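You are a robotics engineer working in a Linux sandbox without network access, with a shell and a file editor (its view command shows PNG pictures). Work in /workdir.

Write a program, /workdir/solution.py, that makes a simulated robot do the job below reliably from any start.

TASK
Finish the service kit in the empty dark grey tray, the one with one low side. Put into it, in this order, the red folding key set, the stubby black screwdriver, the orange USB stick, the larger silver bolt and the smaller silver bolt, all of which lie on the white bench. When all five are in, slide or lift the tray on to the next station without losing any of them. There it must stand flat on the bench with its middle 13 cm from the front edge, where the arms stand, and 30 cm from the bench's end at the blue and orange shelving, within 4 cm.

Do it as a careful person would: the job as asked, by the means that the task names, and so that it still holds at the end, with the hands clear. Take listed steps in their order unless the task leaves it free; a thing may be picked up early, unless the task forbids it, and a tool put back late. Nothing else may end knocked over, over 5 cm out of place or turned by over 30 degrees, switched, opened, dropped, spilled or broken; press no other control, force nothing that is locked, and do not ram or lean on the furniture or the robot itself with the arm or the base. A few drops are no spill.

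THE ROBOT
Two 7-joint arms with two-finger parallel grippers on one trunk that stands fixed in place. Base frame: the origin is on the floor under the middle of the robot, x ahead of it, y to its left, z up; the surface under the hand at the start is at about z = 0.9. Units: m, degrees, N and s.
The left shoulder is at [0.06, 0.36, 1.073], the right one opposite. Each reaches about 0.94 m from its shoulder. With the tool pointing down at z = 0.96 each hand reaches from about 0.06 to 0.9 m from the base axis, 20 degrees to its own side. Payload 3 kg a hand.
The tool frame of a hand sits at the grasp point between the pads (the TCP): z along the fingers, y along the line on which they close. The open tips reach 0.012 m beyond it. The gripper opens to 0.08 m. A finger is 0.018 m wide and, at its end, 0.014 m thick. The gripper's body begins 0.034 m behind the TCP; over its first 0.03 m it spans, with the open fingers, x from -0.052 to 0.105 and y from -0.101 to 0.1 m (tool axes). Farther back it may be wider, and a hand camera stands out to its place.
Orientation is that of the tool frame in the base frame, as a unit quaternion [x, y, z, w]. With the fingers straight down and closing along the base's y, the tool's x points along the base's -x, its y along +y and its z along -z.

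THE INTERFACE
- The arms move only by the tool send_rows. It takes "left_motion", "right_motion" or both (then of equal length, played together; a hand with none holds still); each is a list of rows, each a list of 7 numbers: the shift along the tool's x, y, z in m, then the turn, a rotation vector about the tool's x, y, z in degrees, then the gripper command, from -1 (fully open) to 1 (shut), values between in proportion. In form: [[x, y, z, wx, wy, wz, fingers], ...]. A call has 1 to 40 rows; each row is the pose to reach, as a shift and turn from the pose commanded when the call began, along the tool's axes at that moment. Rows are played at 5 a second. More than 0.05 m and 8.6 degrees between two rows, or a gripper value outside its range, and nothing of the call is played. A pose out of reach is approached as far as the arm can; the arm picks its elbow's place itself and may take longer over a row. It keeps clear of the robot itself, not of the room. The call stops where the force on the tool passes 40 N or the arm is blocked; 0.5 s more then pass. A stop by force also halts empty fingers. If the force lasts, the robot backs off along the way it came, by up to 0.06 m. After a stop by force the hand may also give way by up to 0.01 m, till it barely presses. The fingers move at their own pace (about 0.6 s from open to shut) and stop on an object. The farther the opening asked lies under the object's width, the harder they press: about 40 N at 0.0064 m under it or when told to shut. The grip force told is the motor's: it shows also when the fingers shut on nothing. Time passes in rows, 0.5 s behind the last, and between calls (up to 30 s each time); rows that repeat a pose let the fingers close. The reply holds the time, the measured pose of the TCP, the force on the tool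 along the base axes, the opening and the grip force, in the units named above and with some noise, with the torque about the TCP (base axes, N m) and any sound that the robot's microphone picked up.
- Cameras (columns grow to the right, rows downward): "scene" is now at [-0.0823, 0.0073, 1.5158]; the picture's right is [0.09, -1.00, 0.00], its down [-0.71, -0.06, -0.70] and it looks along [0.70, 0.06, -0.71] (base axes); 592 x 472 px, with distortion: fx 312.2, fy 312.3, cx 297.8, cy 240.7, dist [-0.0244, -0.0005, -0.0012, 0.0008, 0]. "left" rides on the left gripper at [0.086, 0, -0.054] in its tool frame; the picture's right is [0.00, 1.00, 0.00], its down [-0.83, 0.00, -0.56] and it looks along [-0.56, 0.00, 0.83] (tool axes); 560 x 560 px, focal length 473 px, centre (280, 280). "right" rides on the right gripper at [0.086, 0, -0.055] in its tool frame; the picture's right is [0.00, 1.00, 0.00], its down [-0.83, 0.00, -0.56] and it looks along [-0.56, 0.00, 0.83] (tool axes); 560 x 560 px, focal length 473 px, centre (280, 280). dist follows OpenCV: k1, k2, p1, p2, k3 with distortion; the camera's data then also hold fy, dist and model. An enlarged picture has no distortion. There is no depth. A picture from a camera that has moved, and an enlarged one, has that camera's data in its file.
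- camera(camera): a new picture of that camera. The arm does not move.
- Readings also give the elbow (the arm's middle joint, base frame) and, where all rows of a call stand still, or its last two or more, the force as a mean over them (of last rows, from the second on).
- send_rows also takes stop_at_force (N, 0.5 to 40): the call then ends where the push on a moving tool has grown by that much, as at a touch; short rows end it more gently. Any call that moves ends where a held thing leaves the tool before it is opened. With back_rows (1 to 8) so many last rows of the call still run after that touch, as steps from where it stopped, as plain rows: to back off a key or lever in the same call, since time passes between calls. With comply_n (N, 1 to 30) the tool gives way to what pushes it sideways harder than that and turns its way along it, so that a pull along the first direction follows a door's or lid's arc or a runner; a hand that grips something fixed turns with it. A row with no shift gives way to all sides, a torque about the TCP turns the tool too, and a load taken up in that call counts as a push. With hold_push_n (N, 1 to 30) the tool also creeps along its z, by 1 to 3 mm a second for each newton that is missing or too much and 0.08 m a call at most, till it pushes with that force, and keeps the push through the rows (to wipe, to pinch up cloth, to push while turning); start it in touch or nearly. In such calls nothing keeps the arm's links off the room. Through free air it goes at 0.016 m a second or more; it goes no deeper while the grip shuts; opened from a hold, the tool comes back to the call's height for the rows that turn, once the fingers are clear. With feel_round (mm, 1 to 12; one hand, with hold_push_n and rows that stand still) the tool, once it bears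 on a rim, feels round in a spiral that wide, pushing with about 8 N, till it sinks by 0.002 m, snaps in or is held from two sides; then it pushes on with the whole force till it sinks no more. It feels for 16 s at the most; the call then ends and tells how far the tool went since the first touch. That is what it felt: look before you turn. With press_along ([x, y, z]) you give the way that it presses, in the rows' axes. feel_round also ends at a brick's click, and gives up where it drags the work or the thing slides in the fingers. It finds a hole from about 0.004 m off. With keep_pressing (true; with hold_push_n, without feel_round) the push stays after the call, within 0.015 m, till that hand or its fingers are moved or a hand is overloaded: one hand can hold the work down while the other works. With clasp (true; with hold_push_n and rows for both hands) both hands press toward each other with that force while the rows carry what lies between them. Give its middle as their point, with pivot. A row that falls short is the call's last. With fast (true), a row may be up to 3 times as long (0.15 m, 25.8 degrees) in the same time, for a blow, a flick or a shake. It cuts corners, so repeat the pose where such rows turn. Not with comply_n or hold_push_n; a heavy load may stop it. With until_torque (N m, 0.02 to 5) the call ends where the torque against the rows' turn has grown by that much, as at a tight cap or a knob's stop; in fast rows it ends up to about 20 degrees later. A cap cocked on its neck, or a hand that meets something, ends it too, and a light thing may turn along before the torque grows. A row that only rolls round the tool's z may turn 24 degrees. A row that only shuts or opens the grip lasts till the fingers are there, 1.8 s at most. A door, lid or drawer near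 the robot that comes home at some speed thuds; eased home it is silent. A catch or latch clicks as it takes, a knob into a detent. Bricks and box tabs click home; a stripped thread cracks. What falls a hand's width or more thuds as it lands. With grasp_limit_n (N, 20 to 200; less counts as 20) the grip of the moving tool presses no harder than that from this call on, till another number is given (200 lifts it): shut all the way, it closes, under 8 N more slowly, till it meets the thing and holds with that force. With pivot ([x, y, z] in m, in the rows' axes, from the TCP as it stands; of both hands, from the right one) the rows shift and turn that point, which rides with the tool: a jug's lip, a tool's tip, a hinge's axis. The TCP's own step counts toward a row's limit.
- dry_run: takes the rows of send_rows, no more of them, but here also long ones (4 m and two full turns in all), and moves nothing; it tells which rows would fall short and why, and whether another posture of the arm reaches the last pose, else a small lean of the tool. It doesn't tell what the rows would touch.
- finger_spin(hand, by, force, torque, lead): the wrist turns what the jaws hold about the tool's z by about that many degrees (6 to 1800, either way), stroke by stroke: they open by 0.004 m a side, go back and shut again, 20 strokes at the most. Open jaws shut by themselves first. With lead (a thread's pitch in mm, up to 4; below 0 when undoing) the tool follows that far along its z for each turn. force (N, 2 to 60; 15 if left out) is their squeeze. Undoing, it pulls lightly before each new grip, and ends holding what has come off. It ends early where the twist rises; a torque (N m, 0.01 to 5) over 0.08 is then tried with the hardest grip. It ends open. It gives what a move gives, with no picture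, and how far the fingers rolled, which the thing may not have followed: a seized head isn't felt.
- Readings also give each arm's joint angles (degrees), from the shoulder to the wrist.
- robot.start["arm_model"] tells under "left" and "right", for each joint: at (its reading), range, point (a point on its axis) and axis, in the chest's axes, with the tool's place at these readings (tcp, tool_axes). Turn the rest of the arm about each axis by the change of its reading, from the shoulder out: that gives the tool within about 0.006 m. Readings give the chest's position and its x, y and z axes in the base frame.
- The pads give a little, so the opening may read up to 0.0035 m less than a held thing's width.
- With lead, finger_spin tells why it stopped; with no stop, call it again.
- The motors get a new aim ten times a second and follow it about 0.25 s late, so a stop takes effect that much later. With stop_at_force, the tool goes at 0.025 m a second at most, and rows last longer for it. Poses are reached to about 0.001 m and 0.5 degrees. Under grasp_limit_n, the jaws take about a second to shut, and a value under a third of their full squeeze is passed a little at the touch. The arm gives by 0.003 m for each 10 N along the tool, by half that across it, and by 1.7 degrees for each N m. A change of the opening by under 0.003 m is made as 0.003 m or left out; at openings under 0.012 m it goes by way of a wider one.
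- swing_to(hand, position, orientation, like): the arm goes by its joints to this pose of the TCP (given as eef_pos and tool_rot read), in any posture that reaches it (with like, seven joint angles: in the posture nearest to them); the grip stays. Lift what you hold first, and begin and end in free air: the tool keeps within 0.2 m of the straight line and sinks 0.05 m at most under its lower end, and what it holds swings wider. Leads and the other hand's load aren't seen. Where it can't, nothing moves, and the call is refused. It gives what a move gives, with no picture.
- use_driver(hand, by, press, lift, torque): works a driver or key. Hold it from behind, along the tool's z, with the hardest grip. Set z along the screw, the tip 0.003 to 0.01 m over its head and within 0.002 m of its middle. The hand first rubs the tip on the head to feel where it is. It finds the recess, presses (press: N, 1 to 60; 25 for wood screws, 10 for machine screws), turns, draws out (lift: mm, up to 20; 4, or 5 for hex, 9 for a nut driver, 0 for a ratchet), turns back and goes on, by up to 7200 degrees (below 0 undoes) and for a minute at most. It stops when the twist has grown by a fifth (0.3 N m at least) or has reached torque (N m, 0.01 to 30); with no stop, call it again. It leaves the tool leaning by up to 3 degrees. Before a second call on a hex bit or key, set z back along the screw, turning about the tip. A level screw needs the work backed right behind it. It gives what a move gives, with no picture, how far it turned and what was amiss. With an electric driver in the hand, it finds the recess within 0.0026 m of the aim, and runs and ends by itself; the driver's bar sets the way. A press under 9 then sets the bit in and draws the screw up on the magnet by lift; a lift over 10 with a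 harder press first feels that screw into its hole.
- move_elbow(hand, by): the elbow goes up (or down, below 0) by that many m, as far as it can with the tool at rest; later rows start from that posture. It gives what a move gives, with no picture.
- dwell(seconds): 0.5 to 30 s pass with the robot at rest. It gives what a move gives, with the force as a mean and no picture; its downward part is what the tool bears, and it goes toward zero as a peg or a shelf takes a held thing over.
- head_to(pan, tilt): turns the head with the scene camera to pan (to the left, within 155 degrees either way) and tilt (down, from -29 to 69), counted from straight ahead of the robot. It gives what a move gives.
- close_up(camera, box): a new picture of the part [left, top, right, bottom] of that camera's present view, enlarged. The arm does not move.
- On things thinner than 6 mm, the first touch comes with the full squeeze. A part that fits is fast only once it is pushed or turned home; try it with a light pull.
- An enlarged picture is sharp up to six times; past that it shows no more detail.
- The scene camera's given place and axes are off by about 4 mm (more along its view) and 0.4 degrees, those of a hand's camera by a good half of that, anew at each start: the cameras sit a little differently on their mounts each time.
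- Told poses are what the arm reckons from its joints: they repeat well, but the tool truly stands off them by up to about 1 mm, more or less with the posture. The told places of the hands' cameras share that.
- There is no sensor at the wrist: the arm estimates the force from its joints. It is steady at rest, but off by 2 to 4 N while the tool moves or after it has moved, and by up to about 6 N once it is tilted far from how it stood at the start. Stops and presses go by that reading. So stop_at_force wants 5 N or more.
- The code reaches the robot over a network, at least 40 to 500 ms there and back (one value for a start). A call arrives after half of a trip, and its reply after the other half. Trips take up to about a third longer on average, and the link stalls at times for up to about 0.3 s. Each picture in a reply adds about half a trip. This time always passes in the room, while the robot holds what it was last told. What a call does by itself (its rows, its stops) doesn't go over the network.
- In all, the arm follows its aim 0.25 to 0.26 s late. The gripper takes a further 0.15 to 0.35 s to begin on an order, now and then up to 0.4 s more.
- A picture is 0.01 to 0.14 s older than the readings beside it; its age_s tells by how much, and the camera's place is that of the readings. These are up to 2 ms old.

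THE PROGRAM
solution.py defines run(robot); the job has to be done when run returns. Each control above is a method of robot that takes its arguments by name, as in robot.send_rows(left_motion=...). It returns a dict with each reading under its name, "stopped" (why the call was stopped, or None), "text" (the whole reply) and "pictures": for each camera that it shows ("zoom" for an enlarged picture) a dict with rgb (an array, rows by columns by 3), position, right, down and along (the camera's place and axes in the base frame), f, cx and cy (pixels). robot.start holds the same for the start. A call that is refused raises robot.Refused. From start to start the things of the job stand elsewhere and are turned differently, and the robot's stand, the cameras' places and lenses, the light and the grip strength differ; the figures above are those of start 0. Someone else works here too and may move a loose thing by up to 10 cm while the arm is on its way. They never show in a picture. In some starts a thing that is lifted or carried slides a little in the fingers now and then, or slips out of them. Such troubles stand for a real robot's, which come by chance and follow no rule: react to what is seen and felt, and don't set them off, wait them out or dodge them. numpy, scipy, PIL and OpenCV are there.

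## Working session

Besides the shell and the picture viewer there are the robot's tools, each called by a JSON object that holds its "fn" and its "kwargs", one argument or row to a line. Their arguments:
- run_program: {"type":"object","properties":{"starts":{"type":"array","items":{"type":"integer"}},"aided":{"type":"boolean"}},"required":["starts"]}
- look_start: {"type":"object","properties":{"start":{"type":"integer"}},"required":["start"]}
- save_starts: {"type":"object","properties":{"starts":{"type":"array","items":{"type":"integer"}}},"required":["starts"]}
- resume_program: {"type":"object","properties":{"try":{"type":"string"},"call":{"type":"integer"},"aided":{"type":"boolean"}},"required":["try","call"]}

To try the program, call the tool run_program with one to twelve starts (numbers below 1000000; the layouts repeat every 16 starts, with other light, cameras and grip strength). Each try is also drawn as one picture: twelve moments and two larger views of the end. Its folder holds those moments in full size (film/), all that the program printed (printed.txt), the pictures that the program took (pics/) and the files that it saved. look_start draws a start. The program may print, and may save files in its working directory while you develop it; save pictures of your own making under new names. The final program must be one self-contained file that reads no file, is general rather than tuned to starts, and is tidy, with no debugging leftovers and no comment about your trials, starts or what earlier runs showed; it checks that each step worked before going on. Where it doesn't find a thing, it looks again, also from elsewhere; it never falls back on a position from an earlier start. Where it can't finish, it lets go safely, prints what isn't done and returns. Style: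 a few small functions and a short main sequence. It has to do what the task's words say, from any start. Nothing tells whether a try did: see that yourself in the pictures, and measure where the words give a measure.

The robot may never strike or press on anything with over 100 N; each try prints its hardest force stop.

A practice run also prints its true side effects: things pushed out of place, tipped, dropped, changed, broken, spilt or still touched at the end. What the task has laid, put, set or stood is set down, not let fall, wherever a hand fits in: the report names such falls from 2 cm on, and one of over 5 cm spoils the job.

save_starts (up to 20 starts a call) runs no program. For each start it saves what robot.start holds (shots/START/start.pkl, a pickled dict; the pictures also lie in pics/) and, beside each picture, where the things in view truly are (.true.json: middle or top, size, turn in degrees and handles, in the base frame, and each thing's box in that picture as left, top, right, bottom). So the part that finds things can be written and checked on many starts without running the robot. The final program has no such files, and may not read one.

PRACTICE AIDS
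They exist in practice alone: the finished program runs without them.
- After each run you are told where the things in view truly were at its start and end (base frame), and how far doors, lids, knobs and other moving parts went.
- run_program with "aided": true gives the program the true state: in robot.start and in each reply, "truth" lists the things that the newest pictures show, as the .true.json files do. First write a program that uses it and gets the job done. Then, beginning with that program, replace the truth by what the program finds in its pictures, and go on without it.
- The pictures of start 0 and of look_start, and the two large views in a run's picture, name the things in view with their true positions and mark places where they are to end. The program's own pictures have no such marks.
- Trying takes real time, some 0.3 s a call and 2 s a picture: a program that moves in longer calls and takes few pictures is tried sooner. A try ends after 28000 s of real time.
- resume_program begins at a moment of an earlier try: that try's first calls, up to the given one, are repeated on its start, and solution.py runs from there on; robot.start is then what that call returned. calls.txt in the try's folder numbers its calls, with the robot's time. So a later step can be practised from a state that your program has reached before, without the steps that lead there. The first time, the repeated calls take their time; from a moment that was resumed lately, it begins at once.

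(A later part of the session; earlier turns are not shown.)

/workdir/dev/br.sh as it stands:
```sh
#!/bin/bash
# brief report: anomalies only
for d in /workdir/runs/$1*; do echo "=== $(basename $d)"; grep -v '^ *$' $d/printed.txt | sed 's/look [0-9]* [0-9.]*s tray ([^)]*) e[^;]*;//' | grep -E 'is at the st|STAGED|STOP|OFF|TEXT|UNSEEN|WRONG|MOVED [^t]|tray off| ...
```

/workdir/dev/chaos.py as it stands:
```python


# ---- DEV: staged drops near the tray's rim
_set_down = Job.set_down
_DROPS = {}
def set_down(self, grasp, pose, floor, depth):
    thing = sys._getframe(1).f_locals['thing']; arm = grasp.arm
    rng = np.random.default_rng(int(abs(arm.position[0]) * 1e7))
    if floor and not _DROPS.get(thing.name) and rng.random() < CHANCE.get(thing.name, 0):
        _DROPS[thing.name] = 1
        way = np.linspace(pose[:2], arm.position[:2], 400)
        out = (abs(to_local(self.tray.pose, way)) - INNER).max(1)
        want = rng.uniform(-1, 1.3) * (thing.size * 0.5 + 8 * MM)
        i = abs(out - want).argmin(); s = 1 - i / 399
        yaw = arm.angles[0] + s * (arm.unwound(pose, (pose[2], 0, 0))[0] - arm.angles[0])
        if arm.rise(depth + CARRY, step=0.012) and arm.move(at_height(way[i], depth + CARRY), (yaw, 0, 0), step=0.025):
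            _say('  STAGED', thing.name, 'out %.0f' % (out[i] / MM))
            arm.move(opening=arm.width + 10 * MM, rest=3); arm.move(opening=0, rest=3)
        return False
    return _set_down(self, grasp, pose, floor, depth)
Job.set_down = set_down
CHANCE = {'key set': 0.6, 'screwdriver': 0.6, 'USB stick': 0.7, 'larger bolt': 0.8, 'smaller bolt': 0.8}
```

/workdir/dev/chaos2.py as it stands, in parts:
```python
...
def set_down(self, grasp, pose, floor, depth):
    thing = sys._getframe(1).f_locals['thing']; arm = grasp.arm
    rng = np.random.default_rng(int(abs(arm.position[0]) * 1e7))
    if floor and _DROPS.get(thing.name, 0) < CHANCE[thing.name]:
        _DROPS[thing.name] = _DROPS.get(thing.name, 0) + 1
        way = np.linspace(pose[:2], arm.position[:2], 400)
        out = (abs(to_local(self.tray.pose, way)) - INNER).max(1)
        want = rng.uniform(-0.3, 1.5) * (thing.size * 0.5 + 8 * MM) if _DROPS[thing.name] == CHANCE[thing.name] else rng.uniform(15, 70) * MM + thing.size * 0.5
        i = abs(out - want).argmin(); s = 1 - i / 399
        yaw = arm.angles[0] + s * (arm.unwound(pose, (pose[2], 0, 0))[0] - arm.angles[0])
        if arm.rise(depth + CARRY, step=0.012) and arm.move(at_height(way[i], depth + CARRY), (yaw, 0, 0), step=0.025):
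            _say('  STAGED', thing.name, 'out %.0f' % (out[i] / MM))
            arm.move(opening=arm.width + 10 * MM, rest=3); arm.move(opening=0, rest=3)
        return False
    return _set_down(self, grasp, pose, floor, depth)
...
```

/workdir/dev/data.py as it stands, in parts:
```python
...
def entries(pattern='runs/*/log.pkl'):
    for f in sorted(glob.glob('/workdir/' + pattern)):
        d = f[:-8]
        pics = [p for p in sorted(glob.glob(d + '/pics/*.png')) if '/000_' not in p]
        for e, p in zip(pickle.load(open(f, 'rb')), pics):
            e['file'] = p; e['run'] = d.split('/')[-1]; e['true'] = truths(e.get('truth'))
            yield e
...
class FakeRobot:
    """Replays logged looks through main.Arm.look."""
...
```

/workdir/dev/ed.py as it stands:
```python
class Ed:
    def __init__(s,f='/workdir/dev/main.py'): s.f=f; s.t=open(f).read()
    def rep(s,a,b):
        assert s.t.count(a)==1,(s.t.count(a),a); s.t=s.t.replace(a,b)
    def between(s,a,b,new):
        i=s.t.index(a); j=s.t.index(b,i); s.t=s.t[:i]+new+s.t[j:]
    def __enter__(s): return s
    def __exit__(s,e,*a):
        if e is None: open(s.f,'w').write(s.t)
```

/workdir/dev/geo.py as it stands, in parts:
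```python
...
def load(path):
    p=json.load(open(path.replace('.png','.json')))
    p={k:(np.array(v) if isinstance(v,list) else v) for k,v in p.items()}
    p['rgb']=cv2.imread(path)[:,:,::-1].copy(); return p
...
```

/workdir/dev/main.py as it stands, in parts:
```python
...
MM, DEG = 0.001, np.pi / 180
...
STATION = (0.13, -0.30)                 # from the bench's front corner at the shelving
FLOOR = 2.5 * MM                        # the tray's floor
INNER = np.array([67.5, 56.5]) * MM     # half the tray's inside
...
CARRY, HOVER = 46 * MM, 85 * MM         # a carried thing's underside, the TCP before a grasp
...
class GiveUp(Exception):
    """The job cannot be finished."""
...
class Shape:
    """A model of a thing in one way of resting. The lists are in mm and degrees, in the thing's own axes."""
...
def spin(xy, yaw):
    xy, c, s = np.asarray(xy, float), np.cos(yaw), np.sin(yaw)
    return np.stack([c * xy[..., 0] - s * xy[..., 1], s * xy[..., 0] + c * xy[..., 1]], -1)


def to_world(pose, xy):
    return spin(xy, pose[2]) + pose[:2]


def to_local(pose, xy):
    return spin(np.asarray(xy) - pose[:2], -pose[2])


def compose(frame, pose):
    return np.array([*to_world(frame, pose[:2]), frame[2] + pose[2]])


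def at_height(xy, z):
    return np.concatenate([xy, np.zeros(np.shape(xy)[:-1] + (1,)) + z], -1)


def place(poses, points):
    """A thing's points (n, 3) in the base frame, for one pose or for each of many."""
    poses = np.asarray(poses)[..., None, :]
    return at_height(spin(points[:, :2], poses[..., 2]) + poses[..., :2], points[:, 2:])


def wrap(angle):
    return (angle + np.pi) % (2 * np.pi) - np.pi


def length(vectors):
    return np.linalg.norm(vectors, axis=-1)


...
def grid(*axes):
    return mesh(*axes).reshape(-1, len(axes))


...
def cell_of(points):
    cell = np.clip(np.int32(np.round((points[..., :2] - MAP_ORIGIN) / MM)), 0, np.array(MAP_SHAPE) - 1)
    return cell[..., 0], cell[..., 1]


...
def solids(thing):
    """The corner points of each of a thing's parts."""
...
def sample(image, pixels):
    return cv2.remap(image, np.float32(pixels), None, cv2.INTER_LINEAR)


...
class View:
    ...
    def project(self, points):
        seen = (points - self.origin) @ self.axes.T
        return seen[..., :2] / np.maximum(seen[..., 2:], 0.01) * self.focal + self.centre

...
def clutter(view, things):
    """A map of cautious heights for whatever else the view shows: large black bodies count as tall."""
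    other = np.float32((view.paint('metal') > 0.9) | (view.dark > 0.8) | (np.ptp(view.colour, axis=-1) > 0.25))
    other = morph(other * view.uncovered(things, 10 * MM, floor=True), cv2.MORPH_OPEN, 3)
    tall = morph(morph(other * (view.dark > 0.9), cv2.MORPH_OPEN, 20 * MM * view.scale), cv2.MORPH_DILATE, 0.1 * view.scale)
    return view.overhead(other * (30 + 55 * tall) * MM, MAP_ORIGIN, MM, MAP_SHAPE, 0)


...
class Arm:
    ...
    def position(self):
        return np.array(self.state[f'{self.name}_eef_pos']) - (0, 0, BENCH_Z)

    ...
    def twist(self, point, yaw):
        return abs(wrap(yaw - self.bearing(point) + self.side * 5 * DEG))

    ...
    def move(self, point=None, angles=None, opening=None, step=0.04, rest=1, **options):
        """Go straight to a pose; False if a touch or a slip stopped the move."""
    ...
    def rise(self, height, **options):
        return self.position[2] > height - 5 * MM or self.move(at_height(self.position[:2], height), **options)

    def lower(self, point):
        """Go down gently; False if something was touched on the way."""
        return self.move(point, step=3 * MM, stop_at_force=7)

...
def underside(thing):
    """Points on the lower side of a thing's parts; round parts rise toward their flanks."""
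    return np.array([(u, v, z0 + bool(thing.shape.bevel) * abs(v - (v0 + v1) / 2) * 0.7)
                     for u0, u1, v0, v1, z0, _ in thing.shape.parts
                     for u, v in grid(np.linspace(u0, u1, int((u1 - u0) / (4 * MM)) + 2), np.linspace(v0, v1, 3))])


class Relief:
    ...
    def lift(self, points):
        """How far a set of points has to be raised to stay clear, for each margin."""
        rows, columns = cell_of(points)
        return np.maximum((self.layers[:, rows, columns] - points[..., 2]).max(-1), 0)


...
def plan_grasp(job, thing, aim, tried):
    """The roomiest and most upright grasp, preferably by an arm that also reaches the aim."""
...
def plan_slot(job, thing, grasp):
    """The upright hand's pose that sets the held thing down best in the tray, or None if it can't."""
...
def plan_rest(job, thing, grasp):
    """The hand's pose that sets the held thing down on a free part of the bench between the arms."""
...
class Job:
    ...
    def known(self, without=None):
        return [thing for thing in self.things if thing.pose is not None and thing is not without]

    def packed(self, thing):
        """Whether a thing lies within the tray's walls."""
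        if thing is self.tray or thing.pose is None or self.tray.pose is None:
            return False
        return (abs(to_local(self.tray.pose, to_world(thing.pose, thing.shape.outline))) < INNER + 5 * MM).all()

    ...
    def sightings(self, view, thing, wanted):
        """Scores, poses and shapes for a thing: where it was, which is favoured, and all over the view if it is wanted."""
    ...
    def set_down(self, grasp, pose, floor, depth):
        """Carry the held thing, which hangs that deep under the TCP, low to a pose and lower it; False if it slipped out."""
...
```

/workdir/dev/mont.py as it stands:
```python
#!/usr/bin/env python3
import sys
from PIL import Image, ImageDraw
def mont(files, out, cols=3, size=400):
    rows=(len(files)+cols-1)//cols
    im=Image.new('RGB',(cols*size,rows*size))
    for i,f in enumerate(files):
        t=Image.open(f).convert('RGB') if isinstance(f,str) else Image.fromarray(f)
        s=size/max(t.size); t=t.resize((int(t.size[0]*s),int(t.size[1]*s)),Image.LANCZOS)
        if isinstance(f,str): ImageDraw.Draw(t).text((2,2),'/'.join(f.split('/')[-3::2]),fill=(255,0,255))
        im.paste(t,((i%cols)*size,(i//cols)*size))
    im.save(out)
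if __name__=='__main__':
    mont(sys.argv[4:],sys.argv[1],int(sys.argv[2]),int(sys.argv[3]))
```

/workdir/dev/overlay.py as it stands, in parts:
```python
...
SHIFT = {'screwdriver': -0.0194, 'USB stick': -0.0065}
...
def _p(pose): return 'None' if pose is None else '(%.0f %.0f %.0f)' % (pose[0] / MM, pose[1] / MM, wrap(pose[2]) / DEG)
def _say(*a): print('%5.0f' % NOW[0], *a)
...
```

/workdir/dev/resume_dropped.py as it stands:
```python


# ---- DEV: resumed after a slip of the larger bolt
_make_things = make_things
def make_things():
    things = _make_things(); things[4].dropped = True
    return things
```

View /tmp/m.png

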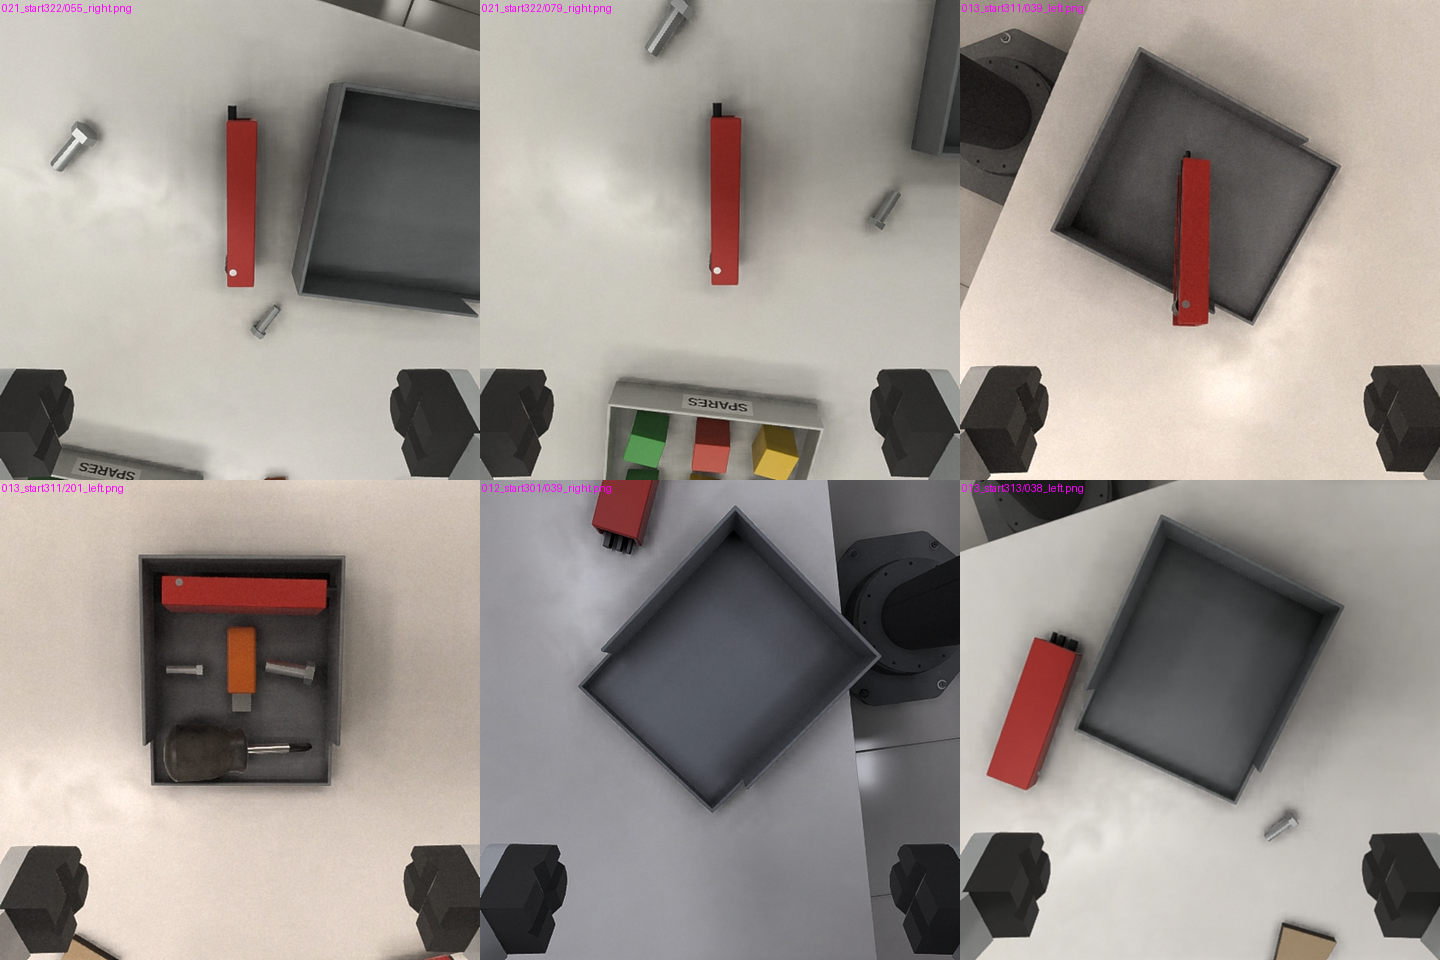

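```bash
cd /workdir && python3 - <<'E'
import sys; sys.path.insert(0,'dev')
from ed import Ed
with Ed() as e:
    e.rep("""    driver = Shape(""","""    keys_on_edge = Shape([(-47.5, 47.5, 0, 7.5, 0, 27), (47.5, 53.5, 2, 6, 5, 22)],
                         [(0, 0, 0, 17), (-15, 0, 0, 17), (15, 0, 0, 17)], (6, 7))
    driver = Shape(""")
    e.rep("[keys]),","[keys, keys_on_edge]),")
    e.between("    def put(self","        if not arm.holding:\n            thing.dropped",'''    def fit_in(self, grasp, slot, depth):
        """Lower the held thing into its slot, shifting it lengthwise if it meets something high; False if it won't go in."""
        for shift in 0, 6 * MM, -6 * MM:
            pose = compose(slot, at_height(spin((shift, 0), grasp.held[2]), 0))
            if not self.set_down(grasp, pose, FLOOR, depth) or grasp.arm.position[2] - depth < FLOOR + 18 * MM:
                return True
        return False

    def put(self, thing, grasp):
        """Set the held thing down in the tray or, failing that, on the bench."""
        arm = grasp.arm
        depth, slot = arm.position[2] - thing.base, plan_slot(self, thing, grasp)
        if slot is None or not self.fit_in(grasp, slot, depth):
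            self.set_down(grasp, plan_rest(self, thing, grasp), 0, depth)
''')
E
cat > dev/ktest.py <<'E'
import sys, time, pickle; sys.path.insert(0,'/workdir/dev')
from data import *
from main import *
from multiprocessing import Pool
cv2.setNumThreads(1); np.set_printoptions(suppress=True,precision=1,linewidth=200)
def one(run):
    es=list(entries('runs/%s/log.pkl'%run)); robot=FakeRobot(); job=Job(robot); out=[]
    job.bench=next(e['true']['bench'][0] for e in es if 'bench' in e['true'])
    for e in es:
        view=robot.view(job,e); t=job.kit[0]; true=e['true'].get(t.name)
        for o in job.things:
            if o.name in e['true']: o.pose=e['true'][o.name][0]; o.base=0
        for o in job.kit: o.base=FLOOR*job.packed(o)
        if not true or sample(view.clear,view.project(place([true[0]],np.vstack(list(solids(t)))))).mean()<0.99: continue
        intray=job.packed(t); t.dropped=True; t.pose=None
        f=list(job.sightings(view,t,[t])); row=[round(true[2]),intray,view.origin[2]<0.3]
        for sh in t.shapes:
            s,p,_=max([x for x in f if x[2] is sh]+[(0,true[0],0)],key=lambda x:x[0])
            row+=[s,length(p[:2]-true[0][:2])*1000,abs(wrap(p[2]-true[0][2]))>1.5]
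        out.append(row)
    return out
if __name__=='__main__':
    with Pool(2) as p: r=np.array(sum(p.map(one,'021_start322 013_start311 012_start301 013_start313 021_start333 014_start421 014_start426'.split(),chunksize=1),[]),float)
    for tilt in np.unique(r[:,0]//45):
        for intray in 0,1:
            for close in 1,0:
                x=r[(r[:,0]//45==tilt)&(r[:,1]==intray)&(r[:,2]==close)]
                if len(x): print('tilt',x[0,0],'in',intray,'close',close,'n',len(x),'| flat %.2f e%.1f flips %d | edge %.2f e%.1f flips %d | edge-flat %.2f..%.2f'%(x[:,3].mean(),x[:,4].mean(),x[:,5].sum(),x[:,6].mean(),x[:,7].mean(),x[:,8].sum(),(x[:,6]-x[:,3]).min(),(x[:,6]-x[:,3]).max()))
E
time python3 dev/ktest.py
```

```text
tilt 0.0 in 0 close 1 n 11 | flat 1.64 e0.7 flips 0 | edge 1.08 e7.4 flips 2 | edge-flat -0.66..-0.19
tilt 0.0 in 0 close 0 n 13 | flat 1.67 e1.3 flips 0 | edge 1.05 e4.2 flips 3 | edge-flat -0.81..-0.49
tilt 0.0 in 1 close 1 n 32 | flat 1.59 e1.3 flips 0 | edge 1.07 e7.6 flips 18 | edge-flat -0.88..-0.28
tilt 0.0 in 1 close 0 n 2 | flat 1.48 e1.3 flips 0 | edge 1.05 e10.2 flips 1 | edge-flat -0.44..-0.43
tilt 80.0 in 0 close 1 n 2 | flat 0.85 e3.0 flips 1 | edge 1.27 e2.8 flips 2 | edge-flat 0.34..0.51
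tilt 90.0 in 0 close 1 n 21 | flat 0.88 e4.6 flips 21 | edge 1.71 e1.1 flips 14 | edge-flat 0.55..0.88
tilt 90.0 in 1 close 1 n 11 | flat 1.14 e7.0 flips 3 | edge 1.66 e0.8 flips 2 | edge-flat 0.45..0.85
tilt 180.0 in 0 close 1 n 4 | flat 1.60 e1.4 flips 1 | edge 0.88 e4.3 flips 2 | edge-flat -0.79..-0.57
tilt 180.0 in 1 close 1 n 20 | flat 1.49 e1.6 flips 9 | edge 0.83 e5.4 flips 3 | edge-flat -0.78..-0.52
tilt 180.0 in 1 close 0 n 3 | flat 1.48 e2.1 flips 3 | edge 0.79 e6.7 flips 1 | edge-flat -0.78..-0.64
real	0m43.128s
user	1m23.231s
sys	0m1.352s
```

```bash
cd /workdir && python3 - <<'E'
import sys; sys.path.insert(0,'dev')
from ed import Ed
with Ed() as e:
    e.rep("""(47.5, 53.5, 2, 6, 5, 22)],
""","""(-53.5, 53.5, 3, 6, 5, 22)],       # the keys may stick out at either end
""")
E
python3 dev/ktest.py | grep -E 'tilt (0.0 in 0 close 1|80|90)'; sed -i 's/things\[4\].dropped = True/things[1].dropped = True/' dev/resume_dropped.py; sed -i "s/thing = sys._getframe(1).f_locals\['thing'\]/thing = (sys._getframe(1).f_locals.get('thing') or sys._getframe(2).f_locals['thing'])/" dev/chaos.py dev/chaos2.py; cat dev/main.py dev/overlay.py dev/resume_dropped.py > solution.py
```

```text
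tilt 0.0 in 0 close 1 n 11 | flat 1.64 e0.7 flips 0 | edge 0.92 e14.0 flips 5 | edge-flat -0.88..-0.18
tilt 80.0 in 0 close 1 n 2 | flat 0.85 e3.0 flips 1 | edge 1.12 e2.8 flips 1 | edge-flat 0.24..0.30
tilt 90.0 in 0 close 1 n 21 | flat 0.88 e4.6 flips 21 | edge 1.55 e0.9 flips 15 | edge-flat 0.34..0.76
tilt 90.0 in 1 close 1 n 11 | flat 1.14 e7.0 flips 3 | edge 1.45 e0.9 flips 5 | edge-flat 0.26..0.61
```

{"fn": "resume_program", "kwargs": {
  "try": "021_start322",
  "call": 56,
  "aided": true
}}

```text
start 322: the program ran to its end; ended at 504 s after 183 calls; force stops 0; side effects: none; picture: runs/022_start322/film.png
truly, at the start (base frame, m): folding key set middle [0.658, -0.28, 0.908], turned 104.0 degrees; catch tray middle [0.557, 0.124, 0.916], turned 98.0 degrees; stubby screwdriver middle [0.564, -0.288, 0.916], turned 98.0 degrees; usb stick middle [0.826, 0.115, 0.904], turned -70.0 degrees; large bolt middle [0.581, -0.085, 0.907], turned -31.0 degrees; small bolt middle [0.661, 0.057, 0.905], turned 160.0 degrees; bench front strip top [0.605, -0.22, 0.9], turned -90.0 degrees; thick folding key middle [0.65, -0.273, 0.912], turned to -0.0 degrees (shut 0.0, open 180.0); middle folding key middle [0.657, -0.271, 0.912], turned to -0.0 degrees (shut 0.0, open 180.0); thin folding key middle [0.663, -0.27, 0.912], turned to -0.0 degrees (shut 0.0, open 180.0); fibreboard offcut middle [0.803, 0.213, 0.903], turned -125.0 degrees; green cube middle [0.85, -0.072, 0.915], turned -100.0 degrees; motor plug middle [0.963, -0.352, 0.96], turned -92.0 degrees; hex key middle [0.87, 0.38, 0.902], turned -110.0 degrees; marker pen middle [0.8, 0.49, 0.909], turned -78.0 degrees; red cube middle [0.85, -0.025, 0.915], turned -89.0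 degrees
truly, at the end (base frame, m): folding key set middle [0.609, 0.278, 0.916], turned -172.0 degrees; catch tray middle [0.6, 0.329, 0.916], turned 98.0 degrees; stubby screwdriver middle [0.592, 0.374, 0.919], turned 8.0 degrees; usb stick middle [0.603, 0.322, 0.907], turned -173.0 degrees; large bolt middle [0.635, 0.331, 0.909], turned 8.0 degrees; small bolt middle [0.627, 0.308, 0.907], turned -171.0 degrees; bench front strip top [0.605, -0.22, 0.9], turned -90.0 degrees; thin folding key middle [0.601, 0.272, 0.924], turned to 0.0 degrees (shut 0.0, open 180.0); middle folding key middle [0.601, 0.272, 0.918], turned to 0.0 degrees (shut 0.0, open 180.0); fibreboard offcut middle [0.803, 0.213, 0.903], turned -125.0 degrees; marker pen middle [0.8, 0.49, 0.909], turned -78.0 degrees; fibreboard offcut middle [0.923, 0.161, 0.903], turned -70.0 degrees; yellow cube middle [0.85, 0.022, 0.915], turned -102.0 degrees; red cube middle [0.85, -0.025, 0.915], turned -89.0 degrees; blue cube middle [0.908, 0.022, 0.915], turned -87.0 degrees
truly, parts that move: thick folding key turns from 0 (shut) to 180 (open) degrees: -0 at the start, -0 to 0.5 on the way, 0 at the end; middle folding key turns from 0 (shut) to 180 (open) degrees: -0 at the start, -0 to 0.3 on the way, 0 at the end; thin folding key turns from 0 (shut) to 180 (open) degrees: -0 at the start, -0 to -0 on the way, 0 at the end
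```

```bash
cd /workdir && cp dev/main.py solution.py; grep -v '^ *$' runs/022_start322/printed.txt | cut -c1-230 | sed 's/look [0-9]* [0-9.]*s tray ([^)]*) e[^;]*;/T/' | grep -E 'key set|STOP|width|tray off|station'
```

```text
  131 T key set (669 -42 7) e1/179 z0 tilt90; screwdriver (568 -308 98) e1/-0; USB stick (820 112 18) e1/-2; larger bolt (583 -86 -32) e2/-1; smaller bolt (662 57 160) e1/0
  150 look 19 0.5s key set (668 -42 8) e0/180 z0 tilt90
  150   grasp key set left (0, 0, 0, 0, 0) cost 1.0 depth 18.0 yaw 8 0.1s
  158   width 14.3 z 17.8 slot (-19 -0 -105) 0.3s
  166   release 26 z 21.1 width 14.3
  171 T key set (559 104 -8) e0/179 z2 tilt90 IN
  183 T key set (563 73 6) e1/179 z2 tilt90 IN
  200   width 34.8 z 22.4 slot (45 20 -90) 0.3s
  210   release 48 z 25.3 width 34.8
  246   width 17.0 z 13.4 slot (-1 0 -180) 0.5s
  256   release 71 z 17.0 width 17.0
  273   width 13.8 z 13.3 slot (-3 -33 -90) 0.7s
  281   release 85 z 16.2 width 13.8
  297   width 9.7 z 12.8 slot (-5 35 90) 0.7s
  300   STOP 98 set_down fit_in slip [632.  70.  59.] 0.0
  300   release 98 z 59.4 width 0.0
  319   STOP 107 lower pick touch [629.  85.  22.] 0.0418
  345   STOP 117 lower pick touch [627.  86.  22.] 0.0418
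  383   STOP 128 lower pick touch [628.  85.  22.] 0.0418
  410   STOP 138 lower pick touch [627.  85.  22.] 0.042
  459   width 22.7 z 13.8 slot (-14 -20 90) 0.8s
  467   STOP 161 lower set_down touch [578. 113.  44.] 0.0227
  472   STOP 164 lower set_down touch [572. 113.  23.] 0.0227
  472   release 164 z 23.1 width 22.7
  498   release 178 z 32.6 width 1.8
  504 T key set (608 277 7) e1/179 z2 tilt90 IN; screwdriver (572 371 5) e1/-3 IN; USB stick (602 327 -83) e1/-0 IN; larger bolt (635 331 12) e0/4 IN; smaller bolt (627 308 -172) e0/-1 IN
The tray is at the station. All five things are in it.
tray off [ 0. -1.] [('key set', '(-52 -2 90)', 2, 90), ('screwdriver', '(46 21 -90)', 2, 0), ('USB stick', '(-1 -2 179)', 2, 90), ('larger bolt', '(-3 -35 -90)', 2, 0), ('smaller bolt', '(-25 -24 91)', 2, 0)]
```

```bash
cd /workdir && cmp solution.py dev/main.py && echo same; grep -v '^ *$' runs/022_start322/printed.txt | cut -c1-200 | sed 's/look [0-9]* [0-9.]*s tray ([^)]*) e[^;]*;/T/' | awk '$1>=300 && $1<=480' | grep -v 'release' | head -60; python3 - <<'E'
import sys; sys.path.insert(0,'dev')
import pickle,glob
from mont import mont
d='runs/022_start322'
es=pickle.load(open(d+'/log.pkl','rb')); pics=[p for p in sorted(glob.glob(d+'/pics/*.png'))][-len(es):]
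fs=[p for e,p in zip(es,pics) if 300<e['time']<480]
print(len(fs)); mont([fs[0],fs[1],fs[-2]],'/tmp/m.png',3,470)
E
```

```text
same
  300   STOP 98 set_down fit_in slip [632.  70.  59.] 0.0
  304 T MOVED smaller bolt (630 85 -101) e1/-2
  304   grasp smaller bolt left (2, 180, 15, 30, 15) cost 99.1 depth 16.0 yaw -176 0.4s
  312 look 104 0.8s smaller bolt (631 86 -101) e1/-2
  312   grasp smaller bolt left (2, 180, 15, 20, 15) cost 88.0 depth 16.0 yaw -176 0.3s
  319   STOP 107 lower pick touch [629.  85.  22.] 0.0418
  325   grasp smaller bolt right (2, 180, 15, 20, 15) cost 90.1 depth 16.0 yaw -176 0.3s
  338 look 114 0.7s smaller bolt (629 87 -101) e2/-2
  338   grasp smaller bolt right (2, 180, 15, 30, 15) cost 98.3 depth 16.0 yaw -176 0.3s
  345   STOP 117 lower pick touch [627.  86.  22.] 0.0418
  350   grasp smaller bolt left (2, 180, 15, 30, 15) cost 100.4 depth 16.0 yaw -176 0.3s
  364 look 124 0.8s smaller bolt (631 86 -101) e0/-2
  364   grasp smaller bolt right (2, 180, 15, 20, 15) cost 90.6 depth 16.0 yaw -176 0.4s
  383   STOP 128 lower pick touch [628.  85.  22.] 0.0418
  389   grasp smaller bolt right (2, 180, 15, 20, 15) cost 92.2 depth 16.0 yaw -176 0.4s
  391 look 134 0.7s smaller bolt (630 87 -101) e1/-2
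  391   grasp smaller bolt left (2, 180, 15, 30, 15) cost 89.7 depth 16.0 yaw -176 0.3s
  410   STOP 138 lower pick touch [627.  85.  22.] 0.042
  416   grasp smaller bolt left (2, 180, 15, 30, 15) cost 91.6 depth 16.0 yaw -176 0.3s
  417 look 144 0.8s smaller bolt (631 88 -103) e0/-4
  417   grasp smaller bolt left (2, 180, 15, 30, 0) cost 76.0 depth 16.0 yaw -178 0.3s
  429   grasp smaller bolt right (2, 180, 15, 30, 0) cost 78.1 depth 16.0 yaw -178 0.3s
  442 look 153 0.6s MOVED smaller bolt (637 78 -89) e1/-2
  442   grasp smaller bolt left (2, 0, 0, 0, 0) cost 8.5 depth 13.5 yaw 1 0.1s
  459   width 22.7 z 13.8 slot (-14 -20 90) 0.8s
  467   STOP 161 lower set_down touch [578. 113.  44.] 0.0227
  472   STOP 164 lower set_down touch [572. 113.  23.] 0.0227
  478 look 169 1.3s MOVED tray (547 133 98) e0/0; USB stick (548 144 -80) e12/3 WRONG true (549 132 -83) IN; smaller bolt (574 112 -173) e0/-3 IN
8
```

View /tmp/m.png

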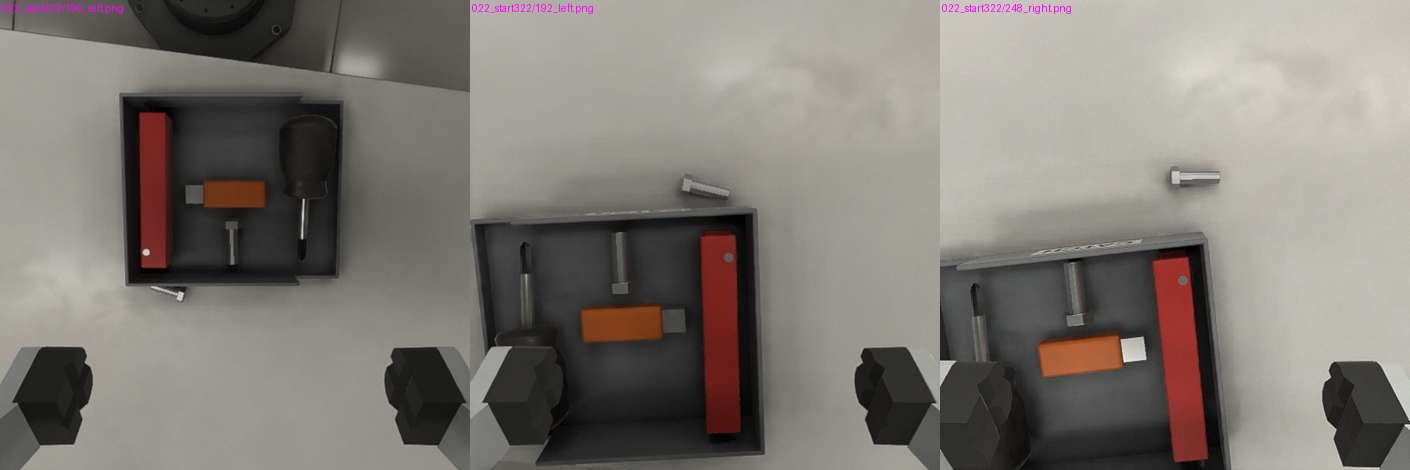

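```bash
cd /workdir && cp dev/main.py dev/main_v022.py && python3 - <<'E'
import sys; sys.path.insert(0,'dev')
from ed import Ed
with Ed() as e:
    e.rep("""    held: np.ndarray        # the thing's pose under the hand
""","""    held: np.ndarray        # the thing's pose under the hand
    cramped: bool           # the fingers can't get down far enough
""")
    e.rep("point[2] - thing.base, held)","point[2] - thing.base, held, lift[0] > slack)")
    e.rep("""# ---- the job
""",'''def gap(pose, things):
    """How far the nearest of some things lies outside a tray at that pose; below 0 if it reaches in."""
    points = np.vstack([place(thing.pose, underside(thing)) for thing in things])
    return (abs(to_local(pose, points[:, :2])) - INNER).max(1).min()


def plan_shift(job):
    """A pose for the tray, near its own and on free bench, that leaves room round the things still outside it."""
    tray, outside = job.tray, [thing for thing in job.known(job.tray) if not job.packed(thing)]
    poses = [pose for pose in tray.pose + grid(*[np.arange(-0.08, 0.09, 0.02)] * 2, [0])
             if to_local(job.bench, pose[:2])[0] > 0.065 and not job.clutter[cell_of(place(pose, underside(tray)))].any()]
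    return max([tray.pose, *poses], key=lambda pose: min(gap(pose, outside), 35 * MM) - 0.1 * length(pose - tray.pose))


# ---- the job
''')
    e.rep("""        grasp = plan_grasp(self, thing, aim, tried)
        arm = grasp.arm
""","""        grasp = plan_grasp(self, thing, aim, tried)
        if (grasp.cramped or tried) and self.back_off(thing):
            return None
        arm = grasp.arm
""")
    e.rep("""    def slide(self):
        \"\"\"Pinch a high wall of the tray and slide it to the station, as far as an arm reaches at a time.\"\"\"
        tray, goal, tried = self.tray, to_world(self.bench, STATION), []
""","""    def back_off(self, thing):
        \"\"\"Slide the tray a little away from a thing that lies against it; False if that would gain no room.\"\"\"
        room = gap(self.tray.pose, [thing])
        if not -3 * MM < room < 20 * MM:
            return False
        pose = plan_shift(self)
        if gap(pose, [thing]) < room + 10 * MM:
            return False
        self.slide(pose[:2])
        return True

    def slide(self, goal):
        \"\"\"Pinch a high wall of the tray and slide it to a place, as far as an arm reaches at a time.\"\"\"
        tray, tried = self.tray, []
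""")
    e.rep("also=self.kit)\n        raise GiveUp('the tray could not be moved to the station')","also=list(filter(self.packed, self.kit)))\n        raise GiveUp('the tray could not be slid into place')")
    e.rep("        job.slide()\n","        job.slide(to_world(job.bench, STATION))\n")
E
awk 'length>132' dev/main.py; grep -n -B1 -A2 ' 30[0-4]\.[0-9] s' runs/022_start322/calls.txt | head -12; head -3 runs/022_start322/calls.txt
sed -i 's/things\[1\].dropped = True/things[1].dropped = things[5].dropped = True/' dev/resume_dropped.py
cat >> dev/overlay.py <<'E'
_plan_shift = plan_shift
def plan_shift(job):
    t0 = time.process_time(); p = _plan_shift(job); _say('  SHIFT', _p(job.tray.pose), '->', _p(p), '%.1fs' % (time.process_time() - t0)); return p
E
sed -i 's/STAGED|STOP/STAGED|SHIFT|STOP/' dev/br.sh; cat dev/main.py dev/overlay.py dev/resume_dropped.py > solution.py; python3 -c "import solution"
```

```text
154-154 299.9 s send_rows
155:155 301.5 s send_rows
156:156 302.9 s send_rows
157:157 304.4 s send_rows
158:158 304.5 s camera
159-159 312.0 s send_rows
160-160 312.0 s camera
1 2.6 s send_rows
2 4.9 s send_rows
3 5.0 s camera
```

{"fn": "resume_program", "kwargs": {
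  "try": "022_start322",
  "call": 156,
  "aided": true
}}

```text
start 322: the program ran to its end; ended at 471 s after 76 calls; force stops 0; side effects: small bolt was let fall 4 cm into its place; picture: runs/023_start322/film.png
truly, at the start (base frame, m): folding key set middle [0.658, -0.28, 0.908], turned 104.0 degrees; catch tray middle [0.557, 0.124, 0.916], turned 98.0 degrees; stubby screwdriver middle [0.564, -0.288, 0.916], turned 98.0 degrees; usb stick middle [0.826, 0.115, 0.904], turned -70.0 degrees; large bolt middle [0.581, -0.085, 0.907], turned -31.0 degrees; small bolt middle [0.661, 0.057, 0.905], turned 160.0 degrees; bench front strip top [0.605, -0.22, 0.9], turned -90.0 degrees; thick folding key middle [0.65, -0.273, 0.912], turned to -0.0 degrees (shut 0.0, open 180.0); middle folding key middle [0.657, -0.271, 0.912], turned to -0.0 degrees (shut 0.0, open 180.0); thin folding key middle [0.663, -0.27, 0.912], turned to -0.0 degrees (shut 0.0, open 180.0); fibreboard offcut middle [0.803, 0.213, 0.903], turned -125.0 degrees; green cube middle [0.85, -0.072, 0.915], turned -100.0 degrees; motor plug middle [0.963, -0.352, 0.96], turned -92.0 degrees; hex key middle [0.87, 0.38, 0.902], turned -110.0 degrees; marker pen middle [0.8, 0.49, 0.909], turned -78.0 degrees; red cube middle [0.85, -0.025, 0.915], turned -89.0 degrees
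truly, at the end (base frame, m): folding key set middle [0.606, 0.278, 0.916], turned -173.0 degrees; catch tray middle [0.598, 0.329, 0.916], turned 98.0 degrees; stubby screwdriver middle [0.592, 0.373, 0.919], turned -173.0 degrees; usb stick middle [0.602, 0.324, 0.907], turned -172.0 degrees; large bolt middle [0.633, 0.331, 0.909], turned 7.0 degrees; small bolt middle [0.564, 0.32, 0.907], turned -167.0 degrees; bench front strip top [0.605, -0.22, 0.9], turned -90.0 degrees; thin folding key middle [0.598, 0.273, 0.924], turned to 0.0 degrees (shut 0.0, open 180.0); fibreboard offcut middle [0.803, 0.213, 0.903], turned -125.0 degrees; marker pen middle [0.8, 0.49, 0.909], turned -78.0 degrees; fibreboard offcut middle [0.923, 0.161, 0.903], turned -70.0 degrees; yellow cube middle [0.85, 0.022, 0.915], turned -102.0 degrees; red cube middle [0.85, -0.025, 0.915], turned -89.0 degrees; blue cube middle [0.908, 0.022, 0.915], turned -87.0 degrees
truly, parts that move: thick folding key turns from 0 (shut) to 180 (open) degrees: -0 at the start, -0 to -0 on the way, 0 at the end; middle folding key turns from 0 (shut) to 180 (open) degrees: -0 at the start, -0 to -0 on the way, 0 at the end; thin folding key turns from 0 (shut) to 180 (open) degrees: -0 at the start, -0 to -0 on the way, 0 at the end
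```

```bash
cd /workdir && cp dev/main.py solution.py; grep -v '^ *$' runs/023_start322/printed.txt | cut -c1-250 | sed 's/look [0-9]* [0-9.]*s/L/' | grep -v -E 'grasp (key|screw|USB|larger)'
```

```text
  322 L tray (557 124 97) e1/0; key set (562 76 8) e2/-179 z2 tilt90 IN; screwdriver (570 -302 106) e1/3; USB stick (558 123 -83) e2/-1 IN; UNSEEN larger bolt None; smaller bolt (522 117 -170) e1/-3 IN
  322 bench (470 629 -0) (470 630 0)
  340 L tray (556 124 97) e1/0
  342 L key set (563 73 6) e1/179 z2 tilt90 IN
  349 L screwdriver (569 -302 104) e1/1
  358   width 35.0 z 21.3 slot (45 -20 90) 0.3s
  368   release 27 z 25.2 width 35.0
  373 L tray (558 125 97) e1/-0; screwdriver (570 171 -170) e1/4 IN
  377 L USB stick (559 126 -82) e1/0 IN
  398 L tray (556 123 97) e2/0; key set (562 71 6) e3/179 z2 tilt90 IN; screwdriver (569 170 -171) e1/3 IN; USB stick (559 124 -83) e1/-1 IN; UNSEEN larger bolt None; smaller bolt (521 115 -169) e1/-2 IN
  398 bench (470 629 -0) (470 630 0)
  425 L tray (556 123 97) e2/0; key set (565 74 6) e2/179 z2 tilt90 IN; screwdriver (569 171 -172) e1/2 IN; USB stick (559 124 -82) e1/-0 IN; larger bolt (591 125 8) e2/1 IN; smaller bolt (521 115 -166) e2/1 IN
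  425 bench (470 629 -0) (470 630 0)
  443 L larger bolt (591 127 7) e0/-0 IN
  445 L larger bolt (591 127 5) e0/-2 IN
  445   grasp smaller bolt left (0, 180, 0, 0, 0) cost 1.3 depth 13.5 yaw 12 0.1s
  447 L smaller bolt (522 115 -168) e1/-1 IN
  447   grasp tray left (1, 180, 0, 0, 0) cost 3.4 depth 33.0 yaw -83 0.0s
  451 L tray (556 125 97) e1/0
  451   grasp tray left (1, 180, 0, 0, 0) cost 3.0 depth 33.0 yaw -83 0.1s
  465   release 71 z 33.5 width 1.8
  470 L tray (598 329 97) e0/-1; key set (605 278 6) e1/179 z2 tilt90 IN; screwdriver (611 375 -170) e1/3 IN; USB stick (601 330 -82) e1/-0 IN; larger bolt (634 332 9) e1/2 IN; smaller bolt (563 320 -168) e1/-1 IN
The tray is at the station. All five things are in it.
tray off [-2. -1.] [('key set', '(-52 -1 89)', 2, 90), ('screwdriver', '(44 -20 89)', -3, 22), ('USB stick', '(1 -3 -180)', 2, 90), ('larger bolt', '(-3 -35 -91)', 2, 0), ('smaller bolt', '(-4 35 95)', 2, 0)]
```

```bash
cd /workdir && cat > dev/chaos3.py <<'E'


# ---- DEV: staged drops against the tray's outer wall
_fit_in = Job.fit_in
_DROPS = set()
def fit_in(self, grasp, slot, depth):
    thing = sys._getframe(1).f_locals['thing']; arm, tray = grasp.arm, self.tray
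    if thing.name in _DROPS:
        return _fit_in(self, grasp, slot, depth)
    _DROPS.add(thing.name)
    half = thing.shape.parts[:, 3].max() + 3.5 * MM
    options = [(-INNER[0] - half, 0, 90 * DEG), (-0.01, INNER[1] + half, 0), (-0.01, -INNER[1] - half, 0)]
    poses = [compose(tray.pose, o) for o in options]
    poses = [p for p in poses if p[0] > self.bench[0] + 0.07 and all(length(o.pose[:2] - p[:2]) > 0.07 for o in self.kit if o is not thing and not self.packed(o))]
    if not poses:
        return _fit_in(self, grasp, slot, depth)
    p = min(poses, key=lambda p: length(p[:2] - arm.position[:2]))
    yaw = min((p[2] - grasp.held[2] + f for f in (0, np.pi)), key=lambda y: arm.twist(p, y))
    xy = p[:2] - spin(grasp.held[:2], yaw)
    if arm.rise(depth + CARRY, step=0.012) and arm.move(at_height(xy, depth + CARRY), (yaw, 0, 0), step=0.025):
        arm.lower(at_height(xy, 0.0455))
        _say('  STAGED', thing.name)
        arm.move(opening=arm.width + 6 * MM, rest=3); arm.move(opening=0, rest=3)
    return True
Job.fit_in = fit_in
E
cat dev/main.py dev/overlay.py dev/chaos3.py > solution.py; python3 -c "import solution"
```

```text
(no output)
```

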